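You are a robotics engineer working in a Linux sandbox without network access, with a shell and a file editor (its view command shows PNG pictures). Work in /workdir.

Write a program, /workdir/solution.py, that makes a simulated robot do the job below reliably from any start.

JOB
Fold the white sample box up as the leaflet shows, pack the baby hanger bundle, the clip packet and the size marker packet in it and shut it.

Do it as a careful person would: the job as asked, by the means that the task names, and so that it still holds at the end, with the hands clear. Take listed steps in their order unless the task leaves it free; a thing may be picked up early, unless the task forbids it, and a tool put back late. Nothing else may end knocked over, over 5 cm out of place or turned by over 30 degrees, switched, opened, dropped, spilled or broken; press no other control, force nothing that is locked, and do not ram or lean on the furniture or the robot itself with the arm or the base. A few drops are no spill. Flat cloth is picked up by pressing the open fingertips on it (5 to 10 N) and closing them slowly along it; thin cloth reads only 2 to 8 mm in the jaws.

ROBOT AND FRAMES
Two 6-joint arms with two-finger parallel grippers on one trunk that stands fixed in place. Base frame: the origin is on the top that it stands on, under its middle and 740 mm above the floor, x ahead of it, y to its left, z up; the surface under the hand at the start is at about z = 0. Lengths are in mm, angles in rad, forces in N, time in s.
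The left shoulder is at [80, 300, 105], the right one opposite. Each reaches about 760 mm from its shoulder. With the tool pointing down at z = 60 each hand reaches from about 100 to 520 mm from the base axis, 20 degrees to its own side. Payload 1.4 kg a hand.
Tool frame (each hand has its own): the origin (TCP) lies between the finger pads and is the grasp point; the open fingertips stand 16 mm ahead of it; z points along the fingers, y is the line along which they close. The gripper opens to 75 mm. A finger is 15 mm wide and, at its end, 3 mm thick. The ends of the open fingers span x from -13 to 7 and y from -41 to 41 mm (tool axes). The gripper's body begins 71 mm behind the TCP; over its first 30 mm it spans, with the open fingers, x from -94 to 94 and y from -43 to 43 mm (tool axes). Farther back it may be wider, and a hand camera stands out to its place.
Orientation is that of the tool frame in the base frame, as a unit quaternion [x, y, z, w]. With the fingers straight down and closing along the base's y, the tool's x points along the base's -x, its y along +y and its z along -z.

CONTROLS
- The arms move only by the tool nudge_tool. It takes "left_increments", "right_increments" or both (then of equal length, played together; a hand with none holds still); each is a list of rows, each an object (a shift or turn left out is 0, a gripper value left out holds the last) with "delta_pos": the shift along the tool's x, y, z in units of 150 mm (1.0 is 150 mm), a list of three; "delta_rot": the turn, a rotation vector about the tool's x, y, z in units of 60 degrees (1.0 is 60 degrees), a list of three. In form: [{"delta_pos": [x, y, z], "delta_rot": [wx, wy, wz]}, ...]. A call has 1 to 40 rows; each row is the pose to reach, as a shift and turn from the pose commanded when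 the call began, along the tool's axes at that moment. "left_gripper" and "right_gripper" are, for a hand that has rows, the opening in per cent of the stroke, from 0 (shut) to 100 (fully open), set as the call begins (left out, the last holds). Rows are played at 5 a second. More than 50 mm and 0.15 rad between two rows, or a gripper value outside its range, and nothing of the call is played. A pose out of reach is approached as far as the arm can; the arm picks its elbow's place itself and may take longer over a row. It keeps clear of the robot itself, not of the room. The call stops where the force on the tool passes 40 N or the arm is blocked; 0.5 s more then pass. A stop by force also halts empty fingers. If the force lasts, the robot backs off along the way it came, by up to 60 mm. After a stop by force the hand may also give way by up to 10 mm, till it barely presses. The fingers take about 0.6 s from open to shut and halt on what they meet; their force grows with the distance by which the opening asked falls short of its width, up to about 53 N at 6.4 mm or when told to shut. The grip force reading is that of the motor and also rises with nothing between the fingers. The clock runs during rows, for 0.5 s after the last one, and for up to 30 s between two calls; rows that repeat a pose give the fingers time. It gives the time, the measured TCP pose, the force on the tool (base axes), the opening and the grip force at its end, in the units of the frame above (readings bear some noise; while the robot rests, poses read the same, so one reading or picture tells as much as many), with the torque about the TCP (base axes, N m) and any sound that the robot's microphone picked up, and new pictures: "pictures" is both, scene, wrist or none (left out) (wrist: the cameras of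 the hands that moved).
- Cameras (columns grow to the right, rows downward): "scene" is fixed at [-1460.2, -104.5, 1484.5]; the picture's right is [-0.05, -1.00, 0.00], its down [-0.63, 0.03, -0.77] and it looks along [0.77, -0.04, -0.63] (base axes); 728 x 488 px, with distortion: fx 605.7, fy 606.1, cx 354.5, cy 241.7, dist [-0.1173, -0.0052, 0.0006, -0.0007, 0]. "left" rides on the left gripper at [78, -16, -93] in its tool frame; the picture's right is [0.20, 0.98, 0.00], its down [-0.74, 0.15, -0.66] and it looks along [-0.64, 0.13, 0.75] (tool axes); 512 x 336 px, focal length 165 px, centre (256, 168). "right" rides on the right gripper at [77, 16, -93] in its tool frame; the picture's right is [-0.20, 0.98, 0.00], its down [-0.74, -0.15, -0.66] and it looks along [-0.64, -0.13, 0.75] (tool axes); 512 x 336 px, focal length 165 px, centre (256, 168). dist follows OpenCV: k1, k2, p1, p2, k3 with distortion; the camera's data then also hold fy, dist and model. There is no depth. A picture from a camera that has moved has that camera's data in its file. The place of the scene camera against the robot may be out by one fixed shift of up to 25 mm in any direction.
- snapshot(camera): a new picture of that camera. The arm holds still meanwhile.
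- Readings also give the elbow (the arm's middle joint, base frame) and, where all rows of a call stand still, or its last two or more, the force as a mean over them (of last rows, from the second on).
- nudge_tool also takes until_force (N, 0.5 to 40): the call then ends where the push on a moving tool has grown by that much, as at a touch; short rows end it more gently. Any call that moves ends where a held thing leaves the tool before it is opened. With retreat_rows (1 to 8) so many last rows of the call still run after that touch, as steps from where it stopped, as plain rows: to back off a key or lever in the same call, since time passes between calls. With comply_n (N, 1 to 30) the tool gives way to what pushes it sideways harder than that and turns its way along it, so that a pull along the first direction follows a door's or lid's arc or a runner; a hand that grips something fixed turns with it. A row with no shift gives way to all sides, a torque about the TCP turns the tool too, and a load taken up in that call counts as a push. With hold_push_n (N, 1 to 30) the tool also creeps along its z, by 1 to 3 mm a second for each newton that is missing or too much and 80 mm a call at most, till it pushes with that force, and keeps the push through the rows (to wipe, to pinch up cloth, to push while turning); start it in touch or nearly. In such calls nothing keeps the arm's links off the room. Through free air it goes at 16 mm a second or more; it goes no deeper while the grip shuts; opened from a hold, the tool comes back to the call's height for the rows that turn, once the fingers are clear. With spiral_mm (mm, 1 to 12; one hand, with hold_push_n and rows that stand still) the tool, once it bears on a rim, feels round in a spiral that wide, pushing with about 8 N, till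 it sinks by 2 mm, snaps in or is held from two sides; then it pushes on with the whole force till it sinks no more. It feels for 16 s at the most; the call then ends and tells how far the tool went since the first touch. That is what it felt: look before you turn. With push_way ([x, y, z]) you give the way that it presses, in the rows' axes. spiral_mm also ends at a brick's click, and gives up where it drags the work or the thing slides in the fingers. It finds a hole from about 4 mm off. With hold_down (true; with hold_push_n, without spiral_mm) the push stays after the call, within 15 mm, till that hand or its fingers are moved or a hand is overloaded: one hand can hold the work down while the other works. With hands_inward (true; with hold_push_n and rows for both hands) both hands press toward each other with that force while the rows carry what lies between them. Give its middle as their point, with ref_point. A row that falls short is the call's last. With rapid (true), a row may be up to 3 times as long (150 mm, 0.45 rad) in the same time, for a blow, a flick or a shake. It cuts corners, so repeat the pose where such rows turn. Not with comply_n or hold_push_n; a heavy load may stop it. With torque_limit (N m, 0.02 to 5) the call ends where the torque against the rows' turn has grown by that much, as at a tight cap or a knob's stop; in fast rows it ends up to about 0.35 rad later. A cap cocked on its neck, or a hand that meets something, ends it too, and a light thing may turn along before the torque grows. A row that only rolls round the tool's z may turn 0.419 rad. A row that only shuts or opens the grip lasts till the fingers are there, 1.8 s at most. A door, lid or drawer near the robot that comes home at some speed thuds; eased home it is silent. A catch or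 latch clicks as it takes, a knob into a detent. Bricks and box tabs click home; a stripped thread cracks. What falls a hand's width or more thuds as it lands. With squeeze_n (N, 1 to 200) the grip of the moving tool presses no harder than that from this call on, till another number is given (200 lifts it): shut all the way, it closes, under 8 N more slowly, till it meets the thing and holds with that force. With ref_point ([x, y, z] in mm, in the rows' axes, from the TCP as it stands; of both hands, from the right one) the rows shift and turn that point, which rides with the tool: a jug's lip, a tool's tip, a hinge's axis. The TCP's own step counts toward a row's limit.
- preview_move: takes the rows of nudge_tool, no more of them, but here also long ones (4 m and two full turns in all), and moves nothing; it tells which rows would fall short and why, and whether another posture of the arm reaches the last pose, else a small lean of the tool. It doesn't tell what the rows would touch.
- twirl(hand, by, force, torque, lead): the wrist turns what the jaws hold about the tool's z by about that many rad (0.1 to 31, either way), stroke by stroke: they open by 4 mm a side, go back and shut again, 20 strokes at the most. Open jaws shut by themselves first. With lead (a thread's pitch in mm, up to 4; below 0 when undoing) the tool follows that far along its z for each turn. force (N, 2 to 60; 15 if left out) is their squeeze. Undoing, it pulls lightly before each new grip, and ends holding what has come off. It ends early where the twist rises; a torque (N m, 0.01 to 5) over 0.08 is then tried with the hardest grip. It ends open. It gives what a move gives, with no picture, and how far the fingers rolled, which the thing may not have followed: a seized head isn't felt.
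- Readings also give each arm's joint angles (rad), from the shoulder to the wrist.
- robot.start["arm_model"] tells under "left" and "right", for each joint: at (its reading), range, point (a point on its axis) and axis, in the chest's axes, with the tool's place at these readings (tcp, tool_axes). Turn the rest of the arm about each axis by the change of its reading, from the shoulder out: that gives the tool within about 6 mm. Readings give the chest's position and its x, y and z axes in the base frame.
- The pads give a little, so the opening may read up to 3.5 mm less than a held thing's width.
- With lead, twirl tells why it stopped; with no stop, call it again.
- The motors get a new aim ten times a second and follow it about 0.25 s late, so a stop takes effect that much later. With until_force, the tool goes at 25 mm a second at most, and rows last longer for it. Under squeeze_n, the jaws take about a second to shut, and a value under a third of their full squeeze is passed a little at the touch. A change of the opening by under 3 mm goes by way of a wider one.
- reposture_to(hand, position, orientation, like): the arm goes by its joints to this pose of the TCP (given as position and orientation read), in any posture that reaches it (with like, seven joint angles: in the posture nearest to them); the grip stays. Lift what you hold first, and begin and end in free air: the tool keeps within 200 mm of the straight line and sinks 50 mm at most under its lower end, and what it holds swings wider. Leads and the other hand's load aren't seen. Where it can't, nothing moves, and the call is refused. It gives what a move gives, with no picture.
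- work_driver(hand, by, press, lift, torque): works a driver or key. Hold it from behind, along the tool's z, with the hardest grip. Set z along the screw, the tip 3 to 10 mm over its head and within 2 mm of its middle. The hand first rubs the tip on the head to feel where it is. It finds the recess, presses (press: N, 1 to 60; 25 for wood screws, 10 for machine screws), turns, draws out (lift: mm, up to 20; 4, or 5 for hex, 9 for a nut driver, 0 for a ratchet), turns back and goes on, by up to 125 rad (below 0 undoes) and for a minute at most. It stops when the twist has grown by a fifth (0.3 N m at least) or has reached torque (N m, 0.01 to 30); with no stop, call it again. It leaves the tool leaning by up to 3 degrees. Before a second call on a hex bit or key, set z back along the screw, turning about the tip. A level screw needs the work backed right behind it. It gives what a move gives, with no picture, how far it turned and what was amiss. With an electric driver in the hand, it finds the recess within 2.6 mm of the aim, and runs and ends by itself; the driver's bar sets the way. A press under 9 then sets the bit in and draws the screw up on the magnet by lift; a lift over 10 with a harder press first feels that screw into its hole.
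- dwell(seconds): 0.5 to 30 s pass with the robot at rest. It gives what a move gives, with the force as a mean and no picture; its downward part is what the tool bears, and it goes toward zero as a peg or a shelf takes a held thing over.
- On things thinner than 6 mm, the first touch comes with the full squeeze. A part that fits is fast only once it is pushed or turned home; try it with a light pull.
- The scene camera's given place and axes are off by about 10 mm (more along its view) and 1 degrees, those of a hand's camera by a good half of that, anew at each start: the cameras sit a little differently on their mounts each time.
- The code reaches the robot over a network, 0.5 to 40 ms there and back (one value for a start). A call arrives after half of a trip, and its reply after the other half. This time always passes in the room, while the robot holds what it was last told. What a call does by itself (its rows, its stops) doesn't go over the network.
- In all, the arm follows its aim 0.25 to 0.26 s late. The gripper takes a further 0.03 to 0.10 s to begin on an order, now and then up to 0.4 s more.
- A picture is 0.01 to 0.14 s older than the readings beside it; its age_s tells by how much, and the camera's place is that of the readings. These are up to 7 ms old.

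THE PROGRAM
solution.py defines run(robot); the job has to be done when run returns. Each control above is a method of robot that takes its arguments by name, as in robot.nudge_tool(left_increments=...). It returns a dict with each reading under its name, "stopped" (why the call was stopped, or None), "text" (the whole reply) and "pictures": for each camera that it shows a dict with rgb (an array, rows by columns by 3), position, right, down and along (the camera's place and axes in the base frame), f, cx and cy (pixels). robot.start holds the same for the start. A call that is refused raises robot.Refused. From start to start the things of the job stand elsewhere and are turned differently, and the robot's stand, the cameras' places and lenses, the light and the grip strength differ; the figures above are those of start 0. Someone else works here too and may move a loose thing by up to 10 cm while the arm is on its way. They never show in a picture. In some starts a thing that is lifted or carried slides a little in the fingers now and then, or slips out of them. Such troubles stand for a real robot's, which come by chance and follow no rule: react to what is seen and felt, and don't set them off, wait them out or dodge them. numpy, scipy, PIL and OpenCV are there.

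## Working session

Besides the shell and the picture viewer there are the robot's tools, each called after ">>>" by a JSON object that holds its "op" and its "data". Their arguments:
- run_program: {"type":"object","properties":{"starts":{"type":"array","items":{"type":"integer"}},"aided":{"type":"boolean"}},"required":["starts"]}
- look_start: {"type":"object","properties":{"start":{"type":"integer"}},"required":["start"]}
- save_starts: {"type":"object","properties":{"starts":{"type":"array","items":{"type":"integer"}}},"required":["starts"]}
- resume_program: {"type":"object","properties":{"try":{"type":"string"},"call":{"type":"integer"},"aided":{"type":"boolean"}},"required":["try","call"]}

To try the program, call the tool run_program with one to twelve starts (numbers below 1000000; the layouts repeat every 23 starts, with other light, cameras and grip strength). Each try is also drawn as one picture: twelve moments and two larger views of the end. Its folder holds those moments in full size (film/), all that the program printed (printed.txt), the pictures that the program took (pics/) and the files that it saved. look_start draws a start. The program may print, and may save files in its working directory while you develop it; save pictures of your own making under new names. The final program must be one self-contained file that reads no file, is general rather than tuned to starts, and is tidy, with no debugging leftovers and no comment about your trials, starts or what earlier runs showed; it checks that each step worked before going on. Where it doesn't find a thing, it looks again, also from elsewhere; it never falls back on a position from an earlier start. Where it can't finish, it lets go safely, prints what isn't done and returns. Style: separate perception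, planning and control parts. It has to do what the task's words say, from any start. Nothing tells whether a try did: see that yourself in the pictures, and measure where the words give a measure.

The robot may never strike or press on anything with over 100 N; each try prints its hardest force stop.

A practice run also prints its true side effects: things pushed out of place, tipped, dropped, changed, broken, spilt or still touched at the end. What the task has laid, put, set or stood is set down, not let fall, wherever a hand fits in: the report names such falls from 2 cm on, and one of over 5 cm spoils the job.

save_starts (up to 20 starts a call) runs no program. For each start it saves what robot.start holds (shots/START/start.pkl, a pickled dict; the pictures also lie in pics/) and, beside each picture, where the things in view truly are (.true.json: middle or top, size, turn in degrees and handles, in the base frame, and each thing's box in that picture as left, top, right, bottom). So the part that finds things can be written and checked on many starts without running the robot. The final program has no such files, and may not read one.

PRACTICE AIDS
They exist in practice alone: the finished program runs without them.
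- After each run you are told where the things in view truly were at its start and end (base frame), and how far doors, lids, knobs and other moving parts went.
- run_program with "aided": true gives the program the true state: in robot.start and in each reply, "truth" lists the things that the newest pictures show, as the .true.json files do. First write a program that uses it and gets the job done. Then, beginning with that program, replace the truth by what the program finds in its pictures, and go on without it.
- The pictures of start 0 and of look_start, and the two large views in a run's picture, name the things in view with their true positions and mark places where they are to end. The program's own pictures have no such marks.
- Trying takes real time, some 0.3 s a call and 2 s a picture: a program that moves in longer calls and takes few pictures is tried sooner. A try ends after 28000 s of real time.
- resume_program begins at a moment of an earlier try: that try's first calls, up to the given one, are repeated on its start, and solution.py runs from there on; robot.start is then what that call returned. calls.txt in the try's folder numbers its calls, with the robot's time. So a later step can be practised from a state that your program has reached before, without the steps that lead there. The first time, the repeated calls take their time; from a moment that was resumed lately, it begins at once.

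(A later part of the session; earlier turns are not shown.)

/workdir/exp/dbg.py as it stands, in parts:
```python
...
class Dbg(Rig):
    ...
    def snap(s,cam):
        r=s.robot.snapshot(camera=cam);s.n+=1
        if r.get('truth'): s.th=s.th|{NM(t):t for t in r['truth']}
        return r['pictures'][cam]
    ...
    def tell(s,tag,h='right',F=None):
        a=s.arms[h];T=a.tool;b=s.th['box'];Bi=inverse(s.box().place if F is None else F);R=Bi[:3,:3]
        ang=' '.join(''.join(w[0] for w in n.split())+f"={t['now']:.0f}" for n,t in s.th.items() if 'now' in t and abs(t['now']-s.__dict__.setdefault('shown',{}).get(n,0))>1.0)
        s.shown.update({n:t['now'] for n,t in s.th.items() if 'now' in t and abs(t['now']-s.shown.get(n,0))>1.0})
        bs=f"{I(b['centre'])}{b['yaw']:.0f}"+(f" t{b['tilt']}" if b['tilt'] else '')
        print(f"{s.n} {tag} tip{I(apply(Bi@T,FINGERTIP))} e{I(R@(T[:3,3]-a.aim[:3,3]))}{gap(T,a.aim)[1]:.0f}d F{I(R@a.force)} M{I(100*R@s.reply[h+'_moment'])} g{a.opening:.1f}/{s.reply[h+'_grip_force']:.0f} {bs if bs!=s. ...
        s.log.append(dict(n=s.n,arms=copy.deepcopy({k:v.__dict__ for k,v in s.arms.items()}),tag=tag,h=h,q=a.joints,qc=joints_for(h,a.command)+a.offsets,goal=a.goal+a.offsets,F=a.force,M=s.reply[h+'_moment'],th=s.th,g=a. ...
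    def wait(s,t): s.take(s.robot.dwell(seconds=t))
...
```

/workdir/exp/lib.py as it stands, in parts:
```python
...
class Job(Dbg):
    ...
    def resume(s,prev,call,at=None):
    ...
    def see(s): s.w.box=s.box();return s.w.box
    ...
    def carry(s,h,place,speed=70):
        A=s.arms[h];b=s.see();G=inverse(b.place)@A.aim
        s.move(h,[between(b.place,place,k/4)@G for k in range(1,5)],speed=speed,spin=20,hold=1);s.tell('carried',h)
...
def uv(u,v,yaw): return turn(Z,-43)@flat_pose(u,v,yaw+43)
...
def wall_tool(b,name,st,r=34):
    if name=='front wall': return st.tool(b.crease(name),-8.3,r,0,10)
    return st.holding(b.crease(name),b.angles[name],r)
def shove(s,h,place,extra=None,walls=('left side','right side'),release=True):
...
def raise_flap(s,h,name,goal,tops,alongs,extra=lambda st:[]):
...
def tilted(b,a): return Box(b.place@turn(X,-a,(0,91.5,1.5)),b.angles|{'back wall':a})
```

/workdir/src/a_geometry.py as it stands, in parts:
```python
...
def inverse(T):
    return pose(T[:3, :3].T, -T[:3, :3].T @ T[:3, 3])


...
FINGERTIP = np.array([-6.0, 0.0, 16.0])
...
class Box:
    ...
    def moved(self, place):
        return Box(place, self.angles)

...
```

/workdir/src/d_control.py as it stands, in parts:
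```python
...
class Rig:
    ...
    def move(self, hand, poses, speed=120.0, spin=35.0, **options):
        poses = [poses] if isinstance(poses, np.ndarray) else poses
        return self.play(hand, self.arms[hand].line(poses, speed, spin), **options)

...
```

```bash
cd /workdir && cat exp/lib.py
```

```text
class Style:
    def __init__(s,along,lean,flip): s.along,s.lean,s.flip=along,lean,flip
    def __repr__(s): return f'(s{s.along} l{s.lean} f{s.flip})'
    def tool(s,frame,y,z,tilt=0,opening=0):
        """inner fingertip's pad at (y,z) of a crease frame, tool tilted inward"""
        return frame@shift(s.along,y,z)@turn(X,tilt)@shift(y=opening/2)@turn(Y,s.lean)@turn(Z,180*s.flip)@DOWN@shift(*-FINGERTIP)
    def inner(s,opening): return FINGERTIP+(0,(1 if s.flip else -1)*opening/2,0)
    def holding(s,crease,angle,r,lead=0): return s.tool(crease@turn(X,angle-90),-1.5,r,lead,3)
class Job(Dbg):
    def setup(s,k=12,prev=None,at=-1):
        if prev: s.th={NM(t):t for t in pickle.load(open(f'/workdir/runs/{prev}/log.pkl','rb'))[at]['th'].values()}|s.th
        s.calib(k);s.snap('scene');s.w=World();s.see()
        if 'leaflet' in s.th: L=s.th['leaflet'];s.w.leaflet=flat_pose(*L['centre'][:2],L['yaw'])
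    def resume(s,prev,call,at=None):
        L=pickle.load(open(f'/workdir/runs/{prev}/log.pkl','rb'))
        if at is None: at=max(i for i,l in enumerate(L) if l['n']==call)
        s.n=call;s.setup(int(prev.split('start')[1]),prev,at);l=L[at]
        for h,a in s.arms.items():
            if 'arms' in l:
                for k in ('lead','give','goal','command'): setattr(a,k,l['arms'][h][k])
            else:
                m=[x for x in L[:at+1] if x['h']==h and x['tag'] not in ('left',)]
                if not m: continue
                m=m[-1];a.goal=m['goal']-a.offsets;a.command=tool_pose(h,m['qc']-a.offsets);a.give=m['qc']-m['goal']
    def see(s): s.w.box=s.box();return s.w.box
    def other(s,h):
        o=s.arms[other_hand(h)];c,r=arm_spheres(o.hand,o.joints,o.opening);return np.c_[c,r]
    def rate(s,h,keys,other=True):
        q=joints_for(h,[k[0] for k in keys]);m=joint_margin(q).min()
        if m<0: return 1000-m,m,-99,-99
        o=s.other(h) if other else None
        c=np.array([s.w.clearance(h,qq,k[1],k[2],k[3] if len(k)>3 else (),o) for qq,k in zip(q,keys)])
        qc=np.array([qq-s.arms[h].offsets+(joint_give(h,qq,k[4]) if len(k)>4 else 0) for qq,k in zip(q,keys)])
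        m=joint_margin(qc);own=self_clearance(h,qc)
        cost=sum((np.maximum(0,1-v/w)**2+5*(v<0)).sum() for v,w in ((m-1,12),(own,20),(c,20)))
        s.detail=f'm{I(m)} c{I(c)} own{I(own)}';return cost,m.min(),c.min(),own.min()
    def choose(s,h,styles,keys,other=True,pen=lambda st:abs(st.lean)*.01+abs(st.along)*.002):
        R=[(s.rate(h,keys(st),other),st) for st in styles];r,st=min(R,key=lambda a:a[0][0]+pen(a[1]))
        print('  choose',h,st,'cost %.1f margin %.0f clear %.0f own %.0f'%r)
        if r[0]>4:
            for r2,s2 in sorted(R,key=lambda a:a[0][0])[:s.__dict__.get('nshow',1)]: s.detail='';s.rate(h,keys(s2),other);print('    ',s2,s.detail)
        return st
    def travel(s,h,T,opening=None,**kw):
        a=s.arms[h];q=joints_for(h,T) if T.ndim==2 else T
        if np.abs(a.read-a.goal).max()>np.radians(2.5): print('  resync',np.degrees(a.read-a.goal));a.restart()
        s.play(h,list(free_path(s.w,h,a.goal+a.offsets,q,max(a.opening,opening or 0),s.other(h))),opening,**kw)
    def lift_flap(s,h,name,st,C,L,inset=9,tops=(66,55,55,55,55),creep=0,S=9,S2=22):
        A=s.arms[h];tip=st.inner;P=(-Z*28,tip(L))
        s.travel(h,shift(z=18)@st.tool(C,-inset,1.5,-3,75),75,squeeze_n=200)
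        s.move(h,st.tool(C,-inset,1.5,-3,75),speed=50)
        for k,top in enumerate(tops):
            t0=-3 if k==0 else 1
            s.grip(h,75,push=(-Z*22,tip(75)),hold=0)
            s.move(h,st.tool(C,0,1.5,t0,L if k==0 else L*.85),opening=0,push=P,squeeze_n=S,hold=6);s.tell('pinch',h);w=A.opening+2
            t=t0
            if k==0:
                w0=A.opening
                for t in (8,18,30): s.move(h,st.tool(C,0,1.5,t,w),spin=25,push=P,opening=w0-3.5,squeeze_n=S2);s.tell('lift',h)
                if A.opening<w0-3: raise Failure('slip')
                s.grip(h,0,push=P,squeeze_n=13,hold=0)
            while t<top and w>15:
                t=min(top,t+(35 if k==0 else 14));s.move(h,st.tool(C,0,1.5,t,w),spin=25,push=P,squeeze_n=14);s.tell('roll',h);w=A.opening+2
            if w<=15: return t
            if creep: s.wait(creep);s.tell('creep',h)
            s.grip(h,75,squeeze_n=200,hold=2)
            s.move(h,[st.tool(C,-inset+1,5,top-10,75),st.tool(C,-inset+1,5,20,75),st.tool(C,-inset+1,5,1,75),st.tool(C,-inset+1,1.5,1,75)],spin=35);s.tell('unroll',h)
        raise Failure('lift')
    def pin(s,h,points,force=20):
        b=s.w.box;base=ARM_BASE[h]
        def T(o):
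            p=apply(b.place,(*o[0],3));a=np.degrees(np.arctan2(p[1]-base[1],p[0]-base[0]))
            return shift(*p)@turn(Z,a)@turn(Y,-o[1])@turn(Z,o[2])@DOWN@shift(*-FINGERTIP)
        o=s.choose(h,list(itertools.product(points,(0,15,30,45),(0,))),lambda o:[(T(o),0,b),(shift(z=30)@T(o),0,b)],pen=lambda o:o[1]*.005+points.index(o[0])*.05)
        s.travel(h,shift(z=30)@T(o),0,squeeze_n=200);s.move(h,T(o),speed=50);s.grip(h,0,push=(-Z*force,FINGERTIP),hold=1);s.tell('pin',h)
    def fold_flap(s,h,name,over,alongs=(-55,-30,0,30,55),r=24,hold=4):
        b=s.see();C=b.crease(name);L=PANELS[name].length;ig=[name]
        keys=lambda st:[(shift(z=18)@st.tool(C,-9,1.5,-3,75),75,b,ig),(st.tool(C,-9,1.5,-3,75),75,b,ig,(-Z*22,st.inner(75))),(st.tool(C,0,1.5,66,L),L,b,ig,(-Z*22,st.inner(L))),(st.holding(C,72,r),30,b,ig),(st.holding(C,over,r,4),3,b.folded({name:over}),ig),(st.holding(C,80,L+25),20,b,ig)]
        st=s.choose(h,[Style(a,l,f) for a in alongs for l in (-30,-15,0,15,30) for f in (0,1)],keys)
        s.lift_flap(h,name,st,C,L)
        s.move(h,st.tool(C,0,1.5,32,3),spin=25,push=(-Z*15,FINGERTIP),hold=1);s.tell('deep',h)
        s.move(h,st.tool(C,0,1.5,-12,3),spin=35,push=(-Z*5,FINGERTIP));s.tell('back',h)
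        C=s.see().crease(name)
        s.grip(h,30,squeeze_n=200,hold=1);s.move(h,st.holding(C,73,r),speed=60);s.tell('up',h);s.grip(h,0,hold=3);s.tell('regrip',h)
        s.move(h,[st.holding(C,t,r,4*(t-73)/(over-73)) for t in np.linspace(73,over,6)[1:]],spin=25,hold=hold,push=(-Z*3,FINGERTIP));s.tell('over',h)
        rest=.69*over-14
        s.move(h,[st.holding(C,t,r) for t in np.linspace(over,rest,4)[1:]],spin=35);s.tell('rest',h)
        return st,C,rest
    def carry(s,h,place,speed=70):
        A=s.arms[h];b=s.see();G=inverse(b.place)@A.aim
        s.move(h,[between(b.place,place,k/4)@G for k in range(1,5)],speed=speed,spin=20,hold=1);s.tell('carried',h)
    def let_go(s,h,by=55,opening=20):
        s.grip(h,opening,hold=1);s.move(h,s.arms[h].aim@shift(z=-by));s.tell('out',h);s.see()
def uv(u,v,yaw): return turn(Z,-43)@flat_pose(u,v,yaw+43)
def fold_ear(s,h,name,now=0,hold=10,top=148):
    b=s.see();C=b.crease(name);up=np.sign(C[2,0]);ig=[name,PANELS[name].parent]
    def T(o,ang,depth=30,twist=0):
        st=Style(up*(27-depth),o[0]*up,o[1]);r=30 if st.holding(C,ang,30)[:3,0]@b.panel(name,ang)[:3,1]<0 else 46
        return st.holding(C,ang,r,twist)
    keys=lambda o:[(T(o,now,-12,o[2]),40,b,ig),(T(o,now,30,o[2]),40,b,ig),(T(o,(now+o[2]+o[3])/2),3,b,ig),(T(o,o[3]+2),3,b,ig),(T(o,.63*o[3]-10,-12),20,b,ig)]
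    o=s.choose(h,list(itertools.product((60,75,90,105,120),(0,1),(0,12,24),(top,125,110,95,80,65))),keys,pen=lambda o:abs(o[0]-90)*.02+o[2]*.02+(top-o[3])*.02+(o[3]<top))
    s.travel(h,T(o,now,-12,o[2]),40+o[2]);s.move(h,T(o,now,30,o[2]),speed=60);s.tell('at',h);s.move(h,T(o,now+o[2]),opening=0,hold=3);s.tell('grip',h)
    s.move(h,[T(o,a) for a in np.linspace(now+o[2],o[3]+2,8)[1:]],spin=35,hold=hold if o[3]==top else 1);s.tell('over',h)
    rest=.63*o[3]-10
    s.move(h,[T(o,a) for a in np.linspace(o[3],max(rest,now+o[2]),4)[1:]],spin=35);s.grip(h,20,hold=1);s.move(h,T(o,max(rest,now+o[2]),-12));s.tell('out',h);s.see()
    return o[3]==top
Job.fold_ear=fold_ear

def prebend(s,h):
    b=s.see();C=b.crease('wall top')@shift(y=-1);L=64;ig=['inner wall','wall top'];A=s.arms[h]
    keys=lambda st:[(shift(z=18)@st.tool(C,-6,1.5,-3,75),75,b,ig),(st.tool(C,-6,1.5,-3,75),75,b,ig,(-Z*22,st.inner(75)))]+[(st.tool(C,0,1.5,t,L),L,b,ig,(-Z*22,st.inner(L))) for t in (35,45,55,62)]+[(st.holding(C,92,58),30,b,ig)]
    st=s.choose(h,[Style(a,l,f) for a in range(-40,41,10) for l in (-10,0,10) for f in (0,1)],keys)
    t=s.lift_flap(h,'inner wall',st,C,L,4,(60,60,55,55,55),6)
    s.move(h,st.tool(C,0,1.5,28,3),spin=25,push=(-Z*15,FINGERTIP),hold=15);s.tell('deep',h)
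    s.move(h,st.tool(C,0,1.5,-4,3),spin=35,push=(-Z*5,FINGERTIP));s.tell('back',h)
    s.grip(h,70,squeeze_n=200,hold=1);s.move(h,st.holding(C,92,66));s.tell('out',h)
def front_wall(s,h,r=24):
    b=s.see();ig=['inner wall','wall top','front wall'];A=s.arms[h];c0,c2,c3=[b.angles[n] for n in ig[::-1]]
    def held(st,c1,a,r=r):
        bb=b.folded({'front wall':c1});return st.holding(bb.crease('wall top'),a-c1,r+7)
    a0=c0+c2+c3;plan=[(c,a0+(142-a0)*k/5) for k,c in enumerate(np.linspace(c0,90,6)[1:],1)]
    keys=lambda st:[(held(st,c0,a0,62),50,b,ig),(held(st,c0,a0),50,b,ig)]+[(held(st,c,a),3,b,ig) for c,a in plan]+[(held(st,48,112,62),20,b,ig)]
    st=s.choose(h,[Style(a,l,f) for a in range(-40,41,10) for l in (-10,0,10) for f in (0,1)],keys)
    s.travel(h,held(st,c0,a0,62),60);s.move(h,held(st,c0,a0),speed=60);s.tell('at',h);s.grip(h,0,hold=3);s.tell('grip',h);F=np.zeros(3)
    for c,a in plan:
        F=s.follow(h,held(st,c,a),F,speed=50,spin=25,limit=6);s.tell('up',h);print('   F',b.place[:3,:3].T@F)
    s.grip(h,0,push=(F,FINGERTIP),hold=30);s.tell('held',h)
    s.move(h,[held(st,68,126),held(st,48,112)],speed=50);s.tell('rest',h);s.grip(h,24,hold=1);s.move(h,held(st,48,112,62));s.tell('out',h)
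    return st
Job.prebend=prebend
def roll_over(s,h,op=50):
    b=s.see();C=b.crease('front wall');A=s.arms[h];ig=['inner wall','wall top','front wall']
    def T(o,c1,c2,c3,d,k,off=1.5):
        P=b.folded({'front wall':c1,'wall top':c2,'inner wall':c3}).panel('inner wall');p=apply(inverse(C)@P,(0,d,-off))
        return o[0].tool(C,p[1]+3*max(0,sind(c1+c2+c3)),p[2],o[1]*k,op)
    c1,c2,c3=(b.angles['front wall'],b.angles['wall top'],b.angles['inner wall'])
    plan=[(c,c2+4*k,c3+k/2,11+k,k/5) for k,c in enumerate(np.linspace(c1,90,6)[1:],1)]+[(90,82,8,19,1),(90,94,12,22,1),(90,100,20,25,1)]
    keys=lambda o:[(T(o,c1,c2,c3,11,0,18),op,b,ig)]+[(T(o,*p),op,b,ig) for p in plan]+[(o[0].tool(C,-8.5,22,0,10),10,b,ig)]
    o=s.choose(h,[(Style(a,l,f),t) for a in (0,) for l in (-10,0,10) for f in (0,1) for t in (-15,-10,-5)],keys,pen=lambda o:abs(o[0].lean)*.02+o[1]*.1);st=o[0]
    s.travel(h,T(o,c1,c2,c3,11,0,18),op);s.tell('at',h);F=np.zeros(3)
    for p in plan:
        F=s.follow(h,T(o,*p),F,st.inner(op),speed=50,hold=1,limit=14);s.tell('push',h);print('   F',b.place[:3,:3].T@F)
    for w,z,k in ((33,42,.8),(29,33,.6),(24,24,.4),(18,18,.2),(10,16,0)):
        F=s.follow(h,st.tool(C,1.5-w,z,o[1]*k,w),F,st.inner(w),speed=25,opening=w if w>10 else 0,hold=2 if w>10 else 10,limit=16);s.tell('pinch',h);print('   F',b.place[:3,:3].T@F)
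    s.grip(h,30);s.tell('open',h)
Job.front_wall=front_wall;Job.roll_over=roll_over
def break_front(s,h,top=50,L=63):
    b=s.see();C=b.crease('front wall');ig=['inner wall','wall top','front wall'];A=s.arms[h]
    keys=lambda st:[(st.tool(C,30,70,0,75),75,b,ig),(st.tool(C,-2,6,0,75),75,b,ig),(st.tool(C,-3,1.5,0,75),75,b,ig,(-Z*22,st.inner(75)))]+[(st.tool(C,-3,1.5,t,L),L,b,ig,(-Z*22,st.inner(L))) for t in (top*.6,top*.8,top)]
    st=s.choose(h,[Style(a,l,f) for a in range(-40,41,10) for l in (-10,0,10) for f in (0,1)],keys)
    P=(-Z*22,st.inner(L))
    s.travel(h,st.tool(C,30,70,0,75),75,squeeze_n=200)
    s.move(h,[st.tool(C,28,25,0,75),st.tool(C,5,10,0,75)],speed=60,push=(b.place[:3,1]*1.5,FINGERTIP));s.tell('in',h)
    s.move(h,st.tool(C,-7,1.5,0,75),speed=40,push=(b.place[:3,1]*2,FINGERTIP));s.tell('at',h)
    s.grip(h,75,push=(-Z*22,st.inner(75)),hold=0);s.tell('press',h)
    s.move(h,st.tool(C,-3,1.5,0,L),opening=0,push=P,squeeze_n=16,hold=6);s.tell('pinch',h)
    for t in (top*.4,top*.7,top):
        s.move(h,st.tool(C,-3,1.5,t,A.opening+2),spin=25,push=P);s.tell('roll',h)
    s.wait(6);s.tell('creep',h)
    s.move(h,st.tool(C,-3,1.5,22,A.opening+2),spin=35,push=(-Z*8,st.inner(L)));s.tell('back',h)
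    s.grip(h,75,squeeze_n=200,hold=2);s.move(h,[st.tool(C,5,12,10,75),st.tool(C,22,90,5,75)]);s.tell('out',h)
Job.break_front=break_front
WALLS={'left side':3,'right side':3,'front wall':10}
def wall_tool(b,name,st,r=34):
    if name=='front wall': return st.tool(b.crease(name),-8.3,r,0,10)
    return st.holding(b.crease(name),b.angles[name],r)
def shove(s,h,place,extra=None,walls=('left side','right side'),release=True):
    b=s.see();S=[(n,Style(a,l,f)) for n in walls for a in (-55,-25,0,25,55) for l in (-45,-30,-15,0,15,30,45) for f in (0,1)]
    def keys(o):
        n,st=o;ig=[n,'inner wall','wall top','left front ear','right front ear'] if n=='front wall' else [n]
        K=[(wall_tool(b,n,st,75),30,b,ig)]+[(wall_tool(bb,n,st),30,bb,ig) for bb in (b.moved(between(b.place,place,k)) for k in (0,.5,1))]+[(wall_tool(b.moved(place),n,st,75),30,b.moved(place),ig)]
        return K+(extra(n,st,ig) if extra else [])
    n,st=s.choose(h,S,keys,pen=lambda o:abs(o[1].lean)*.01)
    s.travel(h,wall_tool(b,n,st,80),36,squeeze_n=200);s.move(h,wall_tool(b,n,st),speed=60);s.grip(h,0,hold=3);s.tell('grip',h)
    s.carry(h,place)
    if release: s.grip(h,24,hold=1);s.move(h,wall_tool(s.see(),n,st,80));s.tell('out',h);s.see()
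    return n,st
Job.shove=shove
def fold_wing(s,h,name,over=162,r=34,tilt=46):
    b=s.see();C=b.crease(name);L=PANELS[name].length;ig=[name]
    def planted(st,a,g):
        y,z=r*cosd(a)+1.5*sind(a),r*sind(a)-1.5*cosd(a);return st.tool(C,y-g*cosd(tilt),z-g*sind(tilt),tilt,g)
    G=(r*sind(over)-1.5*cosd(over)-1.5)/sind(tilt)-3
    keys=lambda st:[(shift(z=18)@st.tool(C,-9,1.5,-3,75),75,b,ig),(st.tool(C,-9,1.5,-3,75),75,b,ig,(-Z*22,st.inner(75))),(st.tool(C,0,1.5,60,L),L,b,ig,(-Z*22,st.inner(L))),(st.holding(C,72,r),30,b,ig),(planted(st,over,G),G,b,ig),(st.holding(C,90,L+25),20,b,ig)]
    st=s.choose(h,[Style(a,l,f) for a in (-25,0,25) for l in (-30,-15,0,15,30) for f in (0,1)],keys)
    s.lift_flap(h,name,st,C,L,tops=(60,55,55,55,55))
    s.move(h,st.tool(C,0,1.5,32,3),spin=25,push=(-Z*15,FINGERTIP),hold=1);s.tell('deep',h)
    s.move(h,st.tool(C,0,1.5,-12,3),spin=35,push=(-Z*5,FINGERTIP));s.tell('back',h)
    C=s.see().crease(name)
    s.grip(h,30,squeeze_n=200,hold=1);s.move(h,st.holding(C,73,r),speed=60);s.tell('up',h);s.grip(h,0,hold=3);s.tell('regrip',h)
    s.move(h,[st.holding(C,t,r) for t in np.linspace(73,90+tilt,5)[1:]],spin=25,push=(-Z*3,FINGERTIP));s.tell('over',h)
    s.move(h,planted(st,over,G),opening=G,speed=25,push=(-Z*9,FINGERTIP),hold=3);s.tell('plant',h);s.wait(6);s.tell('held',h)
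    s.move(h,[st.holding(C,t,r) for t in (135,115,95)],spin=35);s.tell('rest',h);s.grip(h,24,hold=1);s.move(h,st.holding(C,92,L+25));s.tell('out',h);s.see()
Job.fold_wing=fold_wing
def fold_tuck(s,h,name='tuck'):
    b=s.see();C=b.crease(name);L=PANELS[name].length;ig=[name]
    keys=lambda st:[(shift(z=18)@st.tool(C,-9,1.5,-3,75),75,b,ig),(st.tool(C,-9,1.5,-3,75),75,b,ig,(-Z*22,st.inner(75))),(st.tool(C,0,1.5,60,L),L,b,ig,(-Z*22,st.inner(L))),(st.holding(C,90,L+25),20,b,ig)]
    st=s.choose(h,[Style(a,l,f) for a in (-60,-30,0,30,60) for l in (-30,-15,0,15,30) for f in (0,1)],keys)
    s.lift_flap(h,name,st,C,L,tops=(60,45,35,35,35))
    s.move(h,st.tool(C,0,1.5,18,3),spin=25,push=(-Z*15,FINGERTIP),hold=1);s.tell('deep',h)
    s.move(h,st.tool(C,0,1.5,-12,3),spin=35,push=(-Z*5,FINGERTIP));s.tell('back',h)
    s.grip(h,60,squeeze_n=200,hold=1);s.move(h,st.holding(C,90,L+25));s.tell('out',h);s.see()
Job.fold_tuck=fold_tuck
def stroke(s,h,name,st,top,S=12,inset=5,P=26):
    b=s.see();C=b.crease(name);L=PANELS[name].length;A=s.arms[h];now=b.angles[name];flat=now<6
    op=min(75,L*cosd(now)+inset+(9 if flat else 14));t0=-5 if flat else -1;w=L*cosd(now)+inset
    T=lambda t,w,z=1.5:st.tool(C,-inset,z,t,w)
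    s.travel(h,shift(z=15+L*sind(now))@T(t0,op),op,squeeze_n=200);s.move(h,T(t0,op),speed=50)
    s.grip(h,op,push=(-Z*P,st.inner(op)),hold=0);push=(-Z*P,st.inner(w))
    s.move(h,[T(t0,w),T(t0,w)]+[T(t,w) for t in np.linspace(t0,3,8)],opening=0,squeeze_n=S,push=push);s.tell('pinch',h);t=3
    while t<top and A.opening>12:
        t=min(top,t+15);s.move(h,T(t,A.opening+2),spin=25,push=push);s.tell('roll',h)
    if A.opening>12: s.wait(2)
    s.move(h,T(max(t-50,0) if A.opening>12 else -12,A.opening+2),spin=35,push=(-Z*6,FINGERTIP));s.tell('back',h)
    s.grip(h,min(75,A.opening+24),squeeze_n=200,hold=2);s.move(h,st.tool(C,-inset-3,L+12,0,A.opening));s.tell('out',h)
Job.stroke=stroke
def raise_flap(s,h,name,goal,tops,alongs,extra=lambda st:[]):
    b=s.see();C=b.crease(name);L=PANELS[name].length;ig=[name]
    keys=lambda st:[(st.tool(C,-5,1.5,-5,70),70,b,ig,(-Z*22,st.inner(75))),(st.tool(C,-5,1.5,tops[0],L),L,b,ig,(-Z*22,st.inner(L))),(st.holding(C,90,L+25),20,b,ig)]+extra(st)
    st=s.choose(h,[Style(a,l,f) for a in alongs for l in (-30,-15,0,15,30) for f in (0,1)],keys)
    for k in range(4):
        now=s.see().angles[name]
        if now>=goal: return st
        s.stroke(h,name,st,tops[now>15])
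    raise Failure('flap')
Job.raise_flap=raise_flap
def fold_wing(s,h,name,over=162,r=34,tilt=46):
    b=s.see();C=b.crease(name);L=PANELS[name].length;ig=[name]
    def planted(st,a,g):
        y,z=r*cosd(a)+1.5*sind(a),r*sind(a)-1.5*cosd(a);return st.tool(C,y-g*cosd(tilt),z-g*sind(tilt),tilt,g)
    G=(r*sind(over)-1.5*cosd(over)-1.5)/sind(tilt)-3
    st=s.raise_flap(h,name,48,(60,55),(-25,0,25),lambda st:[(planted(st,over,G),G,b,ig),(st.holding(C,70,r),30,b,ig)])
    b=s.see();C=b.crease(name);now=b.angles[name];a=max(now+8,70)
    s.travel(h,st.holding(C,a,L+22),44);s.move(h,st.holding(C,a,r),speed=60);s.tell('up',h);s.grip(h,0,hold=3);s.tell('regrip',h)
    s.move(h,[st.holding(C,t,r) for t in np.linspace(a,90+tilt,5)[1:]],spin=25,push=(-Z*3,FINGERTIP));s.tell('over',h)
    s.move(h,planted(st,over,G),opening=G,speed=25,push=(-Z*9,FINGERTIP),hold=3);s.tell('plant',h);s.wait(6);s.tell('held',h)
    s.move(h,[st.holding(C,t,r) for t in (135,115,95)],spin=35);s.tell('rest',h);s.grip(h,24,hold=1);s.move(h,st.holding(C,92,L+25));s.tell('out',h);s.see()
Job.fold_wing=fold_wing
def stroke(s,h,name,st,top,S=12,inset=5,P=22):
    b=s.see();C=b.crease(name);L=PANELS[name].length;A=s.arms[h];now=b.angles[name];flat=now<6
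    op=min(75,L*cosd(now)+inset+(9 if flat else 14));t0=-2.3 if flat else 0;w=L*cosd(now)+inset
    T=lambda t,w,z=1.5:st.tool(C,-inset,z,t,w)
    s.travel(h,shift(z=15+L*sind(now))@T(t0,op),op,squeeze_n=200);s.move(h,T(t0,op),speed=50)
    for k in range(5):
        s.move(h,T(t0,op),push=(-Z*P,st.inner(op)),hold=1)
        F=C[:3,:3].T@A.force;M=C[:3,:3].T@s.reply[h+'_moment']*1000;cop=(M[0]-16*F[1])/F[2]/(op/2+1.5);print('   t0 %.1f cop %.2f Fz %.0f'%(t0,cop,F[2]))
        if not flat or -.8<cop<-.3: break
        t0+=np.clip(1.1*(cop+.55),-.8,1.2)-.3*(cop<-.8)
    push=(-Z*P,st.inner(w))
    s.move(h,T(t0,w),opening=0,squeeze_n=S,push=push,hold=4);s.tell('pinch',h);t=t0
    while t<top and A.opening>12:
        t=min(top,t+(10 if t<5 else 25));s.move(h,T(t,A.opening+2),spin=25,push=push);s.tell('roll',h)
    if A.opening>12: s.wait(2)
    s.move(h,T(max(t-50,0) if A.opening>12 else -12,A.opening+2),spin=35,push=(-Z*6,FINGERTIP));s.tell('back',h)
    s.grip(h,min(75,A.opening+24),squeeze_n=200,hold=2);s.move(h,st.tool(C,-inset-3,L+12,0,A.opening));s.tell('out',h)
Job.stroke=stroke
def stroke(s,h,name,st,top,S=20,P=23):
    b=s.see();C=b.crease(name);L=PANELS[name].length;A=s.arms[h];now=b.angles[name];flat=now<6
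    op=min(75,L*cosd(now)+(14 if flat else 20));t=-3.7 if flat else 0;w=L*cosd(now)
    T=lambda t,w,y=0,z=1.5:st.tool(C,y,z,t,w)
    s.travel(h,shift(z=15+L*sind(now))@T(t,op,-5),op,squeeze_n=200);s.move(h,T(t,op,-5),speed=50)
    for k in range(4):
        s.move(h,T(t,op,-5),push=(-Z*14,st.inner(op)),hold=1)
        F=C[:3,:3].T@A.force;M=C[:3,:3].T@s.reply[h+'_moment']*1000;cop=(M[0]-16*F[1])/F[2]/(op/2+1.5);print('   t0 %.1f cop %.2f Fz %.0f'%(t,cop,F[2]))
        if not flat or cop>-.6: break
        t-=.9
    push=(-Z*P,st.inner(w))
    if now<15:
        s.move(h,T(t,w),opening=w-5.5,squeeze_n=S,push=(-Z*14,st.inner(w)),hold=4);s.tell('pinch',h)
        s.move(h,[T(t,w)]*2+[T(2,w),T(8,w),T(20,w)],spin=25,push=push);s.tell('lift',h);t=20
    else: s.move(h,T(t,w-8),opening=0,squeeze_n=S,push=push,hold=4);s.tell('pinch',h)
    while t<top and A.opening>12:
        t=min(top,t+20);s.move(h,T(t,A.opening+2),spin=25,push=push,opening=0);s.tell('roll',h)
    if A.opening>12: s.wait(2)
    else: t=-12;s.move(h,T(t,3),spin=35,push=(-Z*6,FINGERTIP));s.tell('back',h)
    op=min(75,A.opening+24)
    s.move(h,T(t,op,-3,5),opening=op,squeeze_n=200,hold=1);s.move(h,[T(t*.7,op,-5,25),T(0,op,-8,L+12)]);s.tell('out',h)
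Job.stroke=stroke
def stroke(s,h,name,st,top,S=17,P=21):
    b=s.see();C=b.crease(name);L=PANELS[name].length;A=s.arms[h];now=b.angles[name];flat=now<6
    op=min(75,L*cosd(now)+(12 if flat else 20));t=-2.7 if flat else 0;w=L*cosd(now)
    T=lambda t,w,y=-3,z=1.5:st.tool(C,y,z,t,w);last=0
    s.travel(h,shift(z=15+L*sind(now))@T(t,op),op,squeeze_n=200);s.move(h,T(t,op),speed=50)
    for k in range(6):
        s.move(h,T(t,op),push=(-Z*P,st.inner(op)),hold=1)
        F=C[:3,:3].T@A.force;M=C[:3,:3].T@s.reply[h+'_moment']*1000;cop=(M[0]-16*F[1])/F[2]/(op/2+1.5);print('   t0 %.1f cop %.2f Fz %.0f'%(t,cop,F[2]))
        if not flat or -.7<cop<.55 or last*cop<0: break
        t+=.7*np.sign(cop);last=cop
    push=(-Z*P,st.inner(w))
    s.move(h,T(t,w+2 if now<15 else w-8),opening=0,squeeze_n=S,push=push,hold=4);s.tell('pinch',h)
    if now<15: s.move(h,[T(2,w+2),T(8,w+2),T(20,w+2)],spin=25,push=push);s.tell('lift',h);t=20
    while t<top and A.opening>12:
        t=min(top,t+20);s.move(h,T(t,A.opening+2,-1),spin=25,push=push,opening=0);s.tell('roll',h)
    if A.opening>12: s.wait(2)
    else: t=-12;s.move(h,T(t,3),spin=35,push=(-Z*6,FINGERTIP));s.tell('back',h)
    op=min(75,A.opening+24)
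    s.move(h,T(t,op,-3,5),opening=op,squeeze_n=200,hold=1);s.move(h,[T(t*.7,op,-5,25),T(0,op,-8,L+12)]);s.tell('out',h)
Job.stroke=stroke
def tilted(b,a): return Box(b.place@turn(X,-a,(0,91.5,1.5)),b.angles|{'back wall':a})
```

```bash
cd /workdir && for f in exp/x21.py exp/x22.py exp/x23.py exp/x19.py exp/x20.py exp/x11.py exp/fast.py exp/fake.py pl.py p3.py p4.py p5.py; do echo "#### $f"; cat $f; done
```

```text
#### exp/x21.py
def main(robot):
    g=Job(robot);g.resume('046_start12',301);h='right';A=g.arms[h];s=g;g.tell('s')
    s.move(h,shift(z=60)@A.aim);s.move('left',shift(z=60)@s.arms['left'].aim);s.travel('left',shift(260,250,130)@turn(Z,-20)@DOWN)
    s.shove(h,uv(600,-35,30))
    for n in ('right back ear','left back ear'):
        for k in range(2):
            now=g.see().angles[n]
            if now<80: g.fold_ear(h,n,now,hold=20)
    s.fold_tuck(h)
    s.shove(h,uv(700,-85,50))
    for n in ('right lid wing','left lid wing'): s.fold_wing(h,n)
    s.snap('right');s.tell('end')
#### exp/x22.py
def main(robot):
    g=Job(robot);g.resume('048_start12',359);h='right';A=g.arms[h];s=g;g.tell('s')
    for n in ('right lid wing','left lid wing'): s.fold_wing(h,n)
    s.shove(h,uv(600,-45,30))
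    s.raise_flap(h,'tuck',45,(60,40),(-60,-30,0,30,60))
    s.snap('right');s.tell('end')
#### exp/x23.py
def main(robot):
    g=Job(robot);g.resume('048_start12',359);h='right';A=g.arms[h];s=g;g.tell('s');g.maxstops=5
    name='right lid wing';st=Style(0,0,0);inset=5
    b=s.see();C=b.crease(name);L=PANELS[name].length;op=L+14;t0=-5;w=L+5
    T=lambda t,w,z=1.5:st.tool(C,-inset,z,t,w)
    s.travel(h,shift(z=15)@T(t0,op),op,squeeze_n=200);s.tell('above');s.move(h,T(t0,op),speed=50);s.tell('down')
    for P in (5,10,15,20,24): s.grip(h,op,push=(-Z*P,st.inner(op)),hold=0);s.tell(f'P{P}');print(np.degrees(A.read-A.goal),np.degrees(A.give))
    push=(-Z*24,st.inner(w))
    s.move(h,[T(t0,w)],opening=0,squeeze_n=12,push=push,hold=4);s.tell('pinch');print(s.reply['text'][:300])
    for t in (-3,-1,1,3,8,15,25,35,45,60): s.move(h,T(t,A.opening+2),spin=25,push=push);s.tell(f't{t}')
#### exp/x19.py
PALM=np.array([-90.,0,-71])
def main(robot):
    g=Job(robot);g.resume('036_start12',265,15);h='right';A=g.arms[h];s=g;g.tell('s')
    b=s.see();C=b.crease('front wall');x=A.tool[:3,0]@C[:3,0];flip=int(x>0);sg=-1 if flip else 1;print('flip',flip)
    def T(along,lean,w,z): return Style(-sg*along,sg*lean,flip).tool(C,1.5-w,z,0,w)
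    s.grip(h,24,hold=1);s.move(h,T(10,5,24,25),speed=60);s.tell('down')
    s.move(h,T(45,24,24,32),speed=60);s.tell('lean')
    s.move(h,T(45,24,12,30),opening=12,speed=60,hold=3);s.tell('close')
    for z in (20,10):
        s.move(h,T(45,24,12,z),speed=30,hold=1);s.tell(f'z{z}')
    s.snap('scene')
    for F in (10,18,26,32):
        s.move(h,T(45,24,12,16),push=(-Z*F,PALM),hold=3);s.tell(f'F{F}')
    s.snap('right')
    s.move(h,T(45,24,12,25),hold=1);s.tell('off');s.grip(h,30,hold=3);s.tell('open')
#### exp/x20.py
PALM=np.array([-90.,0,-71])
def main(robot):
    g=Job(robot);g.resume('044_start12',291);h='right';A=g.arms[h];s=g;g.tell('s');g.maxstops=3
    b=s.see();C=b.crease('front wall');flip=1;sg=-1
    def T(along,lean,w,z): return Style(-sg*along,sg*lean,flip).tool(C,1.5-w,z,0,w)
    def tot(): a=s.see().angles;print('     ',[round(a[n],1) for n in ('front wall','wall top','inner wall')])
    s.move(h,T(35,24,10,25),opening=0,squeeze_n=10,hold=12);s.tell('shut');tot()
    s.move(h,T(35,24,10,18),hold=1);s.tell('on')
    for F in (18,26,32): s.grip(h,0,push=(-Z*F,PALM),hold=4);s.tell(f'F{F}');tot()
    s.wait(4);s.tell('creep');tot()
    s.grip(h,10.2,push=(-Z*32,PALM),hold=6);s.tell('10.2');tot()
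    s.move(h,shift(z=9)@A.aim,hold=1);s.tell('off');s.grip(h,40,hold=3,squeeze_n=200);s.tell('open');tot()
#### exp/x11.py
def refold(g,h,name,over,r=30):
    b=g.see();C=b.crease(name);ig=[name];now=b.angles[name]
    keys=lambda st:[(st.holding(C,now,80),30,b,ig),(st.holding(C,now,r),30,b,ig),(st.holding(C,over,r,4),3,b.folded({name:over}),list(PANELS))]
    st=g.choose(h,[Style(a,l,f) for a in (-30,0,30) for l in (-30,-15,0,15,30) for f in (0,1)],keys)
    g.travel(h,st.holding(C,now,80),30,squeeze_n=200);g.move(h,st.holding(C,now,r),speed=60)
    g.grip(h,0,hold=3);C=g.see().crease(name)
    g.move(h,[st.holding(C,t,r,4*(t-now)/(over-now)) for t in np.linspace(now,over,6)[1:]],spin=35,hold=1,push=(-Z*3,FINGERTIP));g.tell('over');g.wait(8);g.tell('held')
    g.move(h,[st.holding(C,t,r) for t in np.linspace(over,86,4)[1:]],spin=35)
def main(robot):
    g=Job(robot);g.setup(prev='030_start12');h='right';A=g.arms[h];g.resync(h);b=g.see();g.tell('s')
    refold(g,h,'right side',147);g.carry(h,uv(495,-85,47));g.let_go(h)
    g.prebend(h);g.see()
    g.pin('left',[(50,240),(80,200),(0,240),(80,280)],25)
    for n in ('right front ear','left front ear'):
        for k in range(3):
            now=g.see().angles[n]
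            if now<80: g.fold_ear(h,n,now,hold=20)
    g.tell('ears');g.front_wall(h);g.tell('fw');g.roll_over(h);g.snap('right');g.tell('end')
#### exp/fast.py
def joint_gives(hand,q,force,point):
    points,axes,tool=chain(hand,q);p=np.einsum('nij,nj->ni',tool[:,:3,:3],point)+tool[:,:3,3]
    give=(np.cross((p[:,None]-points)/1000,force[:,None])*axes).sum(-1)/JOINT_STIFFNESS
    d=np.linalg.norm(tool_pose(hand,q+give)[:,:3,3]-tool[:,:3,3],axis=1)
    return give*np.minimum(1,MAX_GIVE/np.maximum(d,1))[:,None]
class Plans:
    def __init__(s,h,options,keys):
        s.h,s.options=h,options;K=[keys(o) for o in options];s.first=K[0];s.T=np.array([[k[0] for k in ks] for ks in K])
        s.push=[np.array([ks[j][4] for ks in K]) if len(k)>4 else None for j,k in enumerate(K[0])]
    def rate(s,w,M=np.eye(4),other=None,offsets=0):
        q=joints_for(s.h,M@s.T);m=joint_margin(q);cost=np.where(m.min(1)<0,1000-m.min(1),0.);ok=np.flatnonzero(cost==0);s.det=np.zeros(m.shape+(3,))
        for j,k in enumerate(s.first):
            if not len(ok): break
            qq=q[ok,j];c=w.clearance(s.h,qq,k[1],k[2].moved(M@k[2].place),k[3] if len(k)>3 else (),other)
            qc=qq-offsets+(0 if s.push[j] is None else joint_gives(s.h,qq,s.push[j][ok,0]@M[:3,:3].T,s.push[j][ok,1]))
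            v=np.stack([joint_margin(qc),c,self_clearance(s.h,qc)],1);s.det[ok,j]=v;v=v-(1,0,0)
            cost[ok]+=(np.maximum(0,1-v/(12,20,20))**2+5*(v<0)).sum(1)
        return cost
    def best(s,w,M=np.eye(4)):
        c=s.rate(w,M);k=c.argmin();return c[k],s.options[k],s.det[k].T
#### exp/fake.py
# kinematic stand-in robot for dry runs (no physics)
import sys,copy;sys.path.insert(0,'/workdir')
import solution as S,numpy as np
from tr import *
from scipy.spatial.transform import Rotation as R
class Fake:
    class Refused(Exception): pass
    def __init__(s,i):
        s.start=dict(start(i));s.start['truth']=list(truth(i).values());s.r={k:v for k,v in s.start.items() if k!='pictures'};s.r['stopped']=None;s.r['text']='';s.t=0
    def snapshot(s,camera): return dict(s.r,pictures=s.start['pictures'])
    def dwell(s,seconds): return s.r
    def nudge_tool(s,**a):
        for h in S.HANDS:
            if h+'_increments' in a:
                T0=S.pose(R.from_quat(s.r[h+'_orientation']).as_matrix(),s.r[h+'_position']);L=T0;s.t+=len(a[h+'_increments'])*.2+.5
                for w in a[h+'_increments']:
                    T=T0@S.pose(R.from_rotvec(np.array(w['delta_rot'])*np.pi/3).as_matrix(),np.array(w['delta_pos'])*150);d,an=S.gap(L,T);assert d<50 and an<8.59,(d,an);L=T
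                s.r[h+'_position']=T[:3,3];s.r[h+'_orientation']=R.from_matrix(T[:3,:3]).as_quat()
                if h+'_gripper' in a: s.r[h+'_grip_width']=a[h+'_gripper']*.75
        return dict(s.r)
def from_log(run,k):
    L=pickle.load(open(f'/workdir/runs/{run}/log.pkl','rb'));f=Fake(int(run.split('start')[1]));l=L[k]
    th=[dict(t,name=t['name']) for t in l['th'].values()];f.start['truth']=f.r['truth']=th
    for h in S.HANDS:
        ll=[x for x in L[:k%len(L)+1] if x['h']==h]
        if ll:
            T=S.tool_pose(h,ll[-1]['q']-np.radians(S.DQ[12][h]))
            for d in (f.r,f.start): d[h+'_position']=T[:3,3];d[h+'_orientation']=R.from_matrix(T[:3,:3]).as_quat();d[h+'_grip_width']=ll[-1]['g']
    return f
if __name__=='__main__':
    import os,time;f=Fake(int(sys.argv[1])) if sys.argv[1].isdigit() else from_log(sys.argv[1],int(sys.argv[2]));os.chdir('/workdir/v');S.Dbg.tell=lambda *a,**k:0;t=time.time();S.run(f);print('sim',f.t,'cpu',time.time()-t)
#### pl.py
exec(''.join(open(f'/workdir/{n}.py').read() for n in ('src/a_geometry','src/c_planning','src/d_control','exp/dbg','exp/lib')))
from tr import *
class J(Job):
    def __init__(s,lay=22):
        s.w=World();L=truth(lay)['leaflet'];s.w.leaflet=flat_pose(*L['centre'][:2],L['yaw']);s.arms={h:Arm(h) for h in HANDS}
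    def best(s,h,styles,keys):
        return min([(s.rate(h,keys(st),False),st) for st in styles],key=lambda a:a[0][0])
FRONT={'left side':89,'right side':89,'left front ear':90,'right front ear':90,'front wall':90,'wall top':89,'inner wall':91}
#### p3.py
exec(open('pl.py').read())
import sys
BE=FRONT|{'left back ear':85,'right back ear':85,'left lid wing':90,'right lid wing':90,'tuck':55}
def pointing(place,p,pitch,yaw,roll):
    # fingertip at p, pointing to the box's front, pitched down, yawed about z
    return pose(place[:3,:3],p)@turn(Z,yaw)@turn(X,pitch-90)@turn(Z,roll-90)@DOWN@shift(*-FINGERTIP)
def cost(g,h,T,op,b,ign=()):
    q=joints_for(h,T);m=joint_margin(q);c=g.w.clearance(h,q,op,b,ign)
    return np.minimum(m,c*.6)
for lay in (22,):
  g=J(lay)
  for u,v,yaw in ((400,0,47),(440,0,47),(480,0,47),(440,0,35),(480,-30,32),(520,-40,25),(440,-20,20),(480,-60,15),(400,0,30)):
    P=uv(u,v,yaw);out=[]
    for al,la,s in ((25,0,160),(35,0,150),(45,0,140),(65,0,120),(90,0,120),(90,40,110),(90,72,100),(90,72,-20)):
        b=Box(P,BE|{'back wall':al,'lid':la});best=(-99,)
        O=list(itertools.product((0,40,80) if s>0 else (0,40),(-15,0,15,30,45,60,75),(0,-15,-30,-45),(-90,90)))
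        T=np.array([pointing(P,apply(b.panel('lid'),(x,s,-1.5)) if s>0 else apply(P,(x,93,40)),p,y,r) for x,p,y,r in O])
        c=cost(g,'left',T,0,b);k=c.argmax();out.append(f'{c[k]:3.0f}{O[k]}')
    # right: hold front wall, push tuck
    b=Box(P,BE|{'back wall':90,'lid':25});C=b.crease('front wall')
    S=[Style(a,l,f) for a in (-60,-30,0,30,60) for l in (-45,-30,-15,0,15,30,45) for f in (0,1)]
    T=np.array([st.tool(C,-8.5,35,0,10) for st in S]);c=np.minimum(cost(g,'right',T,10,b,['front wall','inner wall','wall top','left front ear','right front ear']),cost(g,'right',T,10,b.folded({'lid':0,'back wall':60}),['front wall','inner wall','wall top','left front ear','right front ear']));out.append(f'| {c.max():.0f}{S[c.argmax()]}')
    b=Box(P,BE|{'back wall':90,'lid':70,'tuck':108});p=apply(b.panel('tuck'),(0,30,-1.5))
    O=list(itertools.product((-60,-30,0),(-30,-15,0,15,30),(0,90,180,270)))
    T=np.array([pose(P[:3,:3],p+P[:3,0]*x)@turn(X,12)@turn(Y,l)@turn(Z,r)@DOWN@shift(*-FINGERTIP) for x,l,r in O]);c=cost(g,'right',T,0,b,['tuck','lid']);out.append(f'{c.max():.0f}{O[c.argmax()]}')
    print(lay,(u,v,yaw),' '.join(out).replace(', ',','))
#### p4.py
exec(open('pl.py').read());exec(open('exp/fast.py').read())
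g=J(22)
BE=FRONT|{'left back ear':85,'right back ear':85}
def wing(b,name,over=162,r=34,tilt=46,top=60,alongs=(-25,0,25)):
    C=b.crease(name);L=PANELS[name].length;ig=[name]
    def planted(st,a,g):
        y,z=r*cosd(a)+1.5*sind(a),r*sind(a)-1.5*cosd(a);return st.tool(C,y-g*cosd(tilt),z-g*sind(tilt),tilt,g)
    G=(r*sind(over)-1.5*cosd(over)-1.5)/sind(tilt)-3
    keys=lambda st:[(st.tool(C,-9,1.5,-3,75),75,b,ig,(-Z*22,st.inner(75))),(st.tool(C,0,1.5,top,L),L,b,ig,(-Z*22,st.inner(L))),(planted(st,over,G) if name!='tuck' else st.tool(C,0,1.5,15,3),G,b,ig),(st.holding(C,90,L+25),20,b,ig)]
    return Plans('right',[Style(a,l,f) for a in alongs for l in (-30,-15,0,15,30) for f in (0,1)],keys)
def ear(b,name,now=0,top=148):
    C=b.crease(name);up=np.sign(C[2,0]);ig=[name,PANELS[name].parent]
    def T(o,ang,depth=30,twist=0):
        st=Style(up*(27-depth),o[0]*up,o[1]);r=30 if st.holding(C,ang,30)[:3,0]@b.panel(name,ang)[:3,1]<0 else 46
        return st.holding(C,ang,r,twist)
    keys=lambda o:[(T(o,now,-12,o[2]),40,b,ig),(T(o,now,30,o[2]),40,b,ig),(T(o,(now+o[2]+top)/2),3,b,ig),(T(o,top+2),3,b,ig),(T(o,.63*top-10,-12),20,b,ig)]
    return Plans('right',list(itertools.product((60,75,90,105,120),(0,1),(0,12,24))),keys)
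if __name__=='__main__':
  b0=Box(np.eye(4),FRONT);b1=Box(np.eye(4),BE);b2=b1.folded({'right lid wing':92});b3=b2.folded({'left lid wing':92})
  P={'rbe':ear(b0,'right back ear'),'lbe':ear(b0,'left back ear'),'lbe95':ear(b0,'left back ear',0,80),'lbe2':ear(b0,'left back ear',38),'rw':wing(b1,'right lid wing'),'lw':wing(b2,'left lid wing'),'tuck':wing(b3,'tuck',alongs=(-60,-30,0,30,60))}
  for n,p in P.items():
    print(n,' u=560..840 step 40 | v=-120,-80,-40,0')
    for yaw in (20,35,50,65,80):
        print(yaw,' | '.join(' '.join('%2.0f'%min(99,p.best(g.w,uv(u,v,yaw))[0]) for u in range(560,841,40)) for v in (-120,-80,-40,0)))
#### p5.py
exec(open('pl.py').read());exec(open('exp/fast.py').read())
g=J(22)
b=Box(np.eye(4),FRONT|{'left back ear':85,'right back ear':85,'left lid wing':90,'right lid wing':90,'tuck':55})
for n in ('left side','right side','front wall'):
  for top in (60,75,88):
    ig=[n,'inner wall','wall top','left front ear','right front ear'] if n=='front wall' else [n]
    keys=lambda st:[(wall_tool(bb,n,st),3,bb,ig) for bb in (b,tilted(b,top/2),tilted(b,top),b.folded({'back wall':45}))]+[(wall_tool(b,n,st,75),30,b.folded({'back wall':45}),ig)]
    P=Plans('right',[Style(a,l,f) for a in (-55,-25,0,25,55) for l in (-60,-45,-30,-15,0,15,30,45,60) for f in (0,1)],keys)
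    print(n,top,' '.join('%.1f%s'%P.best(g.w,uv(*p))[:2] for p in ((500,-35,30),(550,-40,30),(600,-45,30),(600,-45,47),(660,-45,40))))
```

```bash
cd /workdir && cat > x.sh <<'E'
#!/bin/sh
cat src/a_geometry.py src/c_planning.py src/d_control.py exp/dbg.py exp/lib.py exp/fast.py exp/$1.py > solution.py
E
cat > exp/x24.py <<'E'
def main(robot):
    g=Job(robot);g.resume('051_start12',433);h='right';A=g.arms[h];s=g;g.tell('s')
    s.raise_flap(h,'tuck',45,(60,40),(-60,-30,0,30,60))
    b=s.see();top=88
    def extra(n,st,ig):
        bb=b.moved(uv(570,-40,30))
        return [(wall_tool(x,n,st),3,x,ig) for x in (tilted(bb,top/2),tilted(bb,top))]
    n,st=s.shove(h,uv(570,-40,30),extra,walls=('front wall',),release=False)
    b=s.see();G=inverse(b.place)@A.aim
    for a in (15,30,45,60,75,top):
        s.move(h,tilted(b,a).place@G,speed=70,push=(-Z*4,FINGERTIP));s.tell(f'tilt{a}')
    s.wait(6);s.tell('held');s.snap('scene')
    s.move(h,[tilted(b,a).place@G for a in (75,60,45,30,15,0)],speed=70);s.tell('down')
    s.carry(h,uv(500,-35,30));s.snap('scene');s.tell('end')
E
./x.sh x24 && python3 exp/fake.py 051_start12 -1 2>&1 | tail -20
```

```text
   t0 -2.7 cop -3.74 Fz -0
   t0 -3.4 cop -3.74 Fz -0
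   t0 -4.1 cop -3.74 Fz -0
   t0 -4.8 cop -3.74 Fz -0
   t0 -5.5 cop -3.74 Fz -0
   t0 -6.2 cop -3.74 Fz -0
   t0 -2.7 cop -3.74 Fz -0
   t0 -3.4 cop -3.74 Fz -0
   t0 -4.1 cop -3.74 Fz -0
   t0 -4.8 cop -3.74 Fz -0
   t0 -5.5 cop -3.74 Fz -0
   t0 -6.2 cop -3.74 Fz -0
   t0 -2.7 cop -3.74 Fz -0
   t0 -3.4 cop -3.74 Fz -0
   t0 -4.1 cop -3.74 Fz -0
   t0 -4.8 cop -3.74 Fz -0
   t0 -5.5 cop -3.74 Fz -0
   t0 -6.2 cop -3.74 Fz -0
FAIL flap
sim 56.39999999999997 cpu 1.0985074043273926
```

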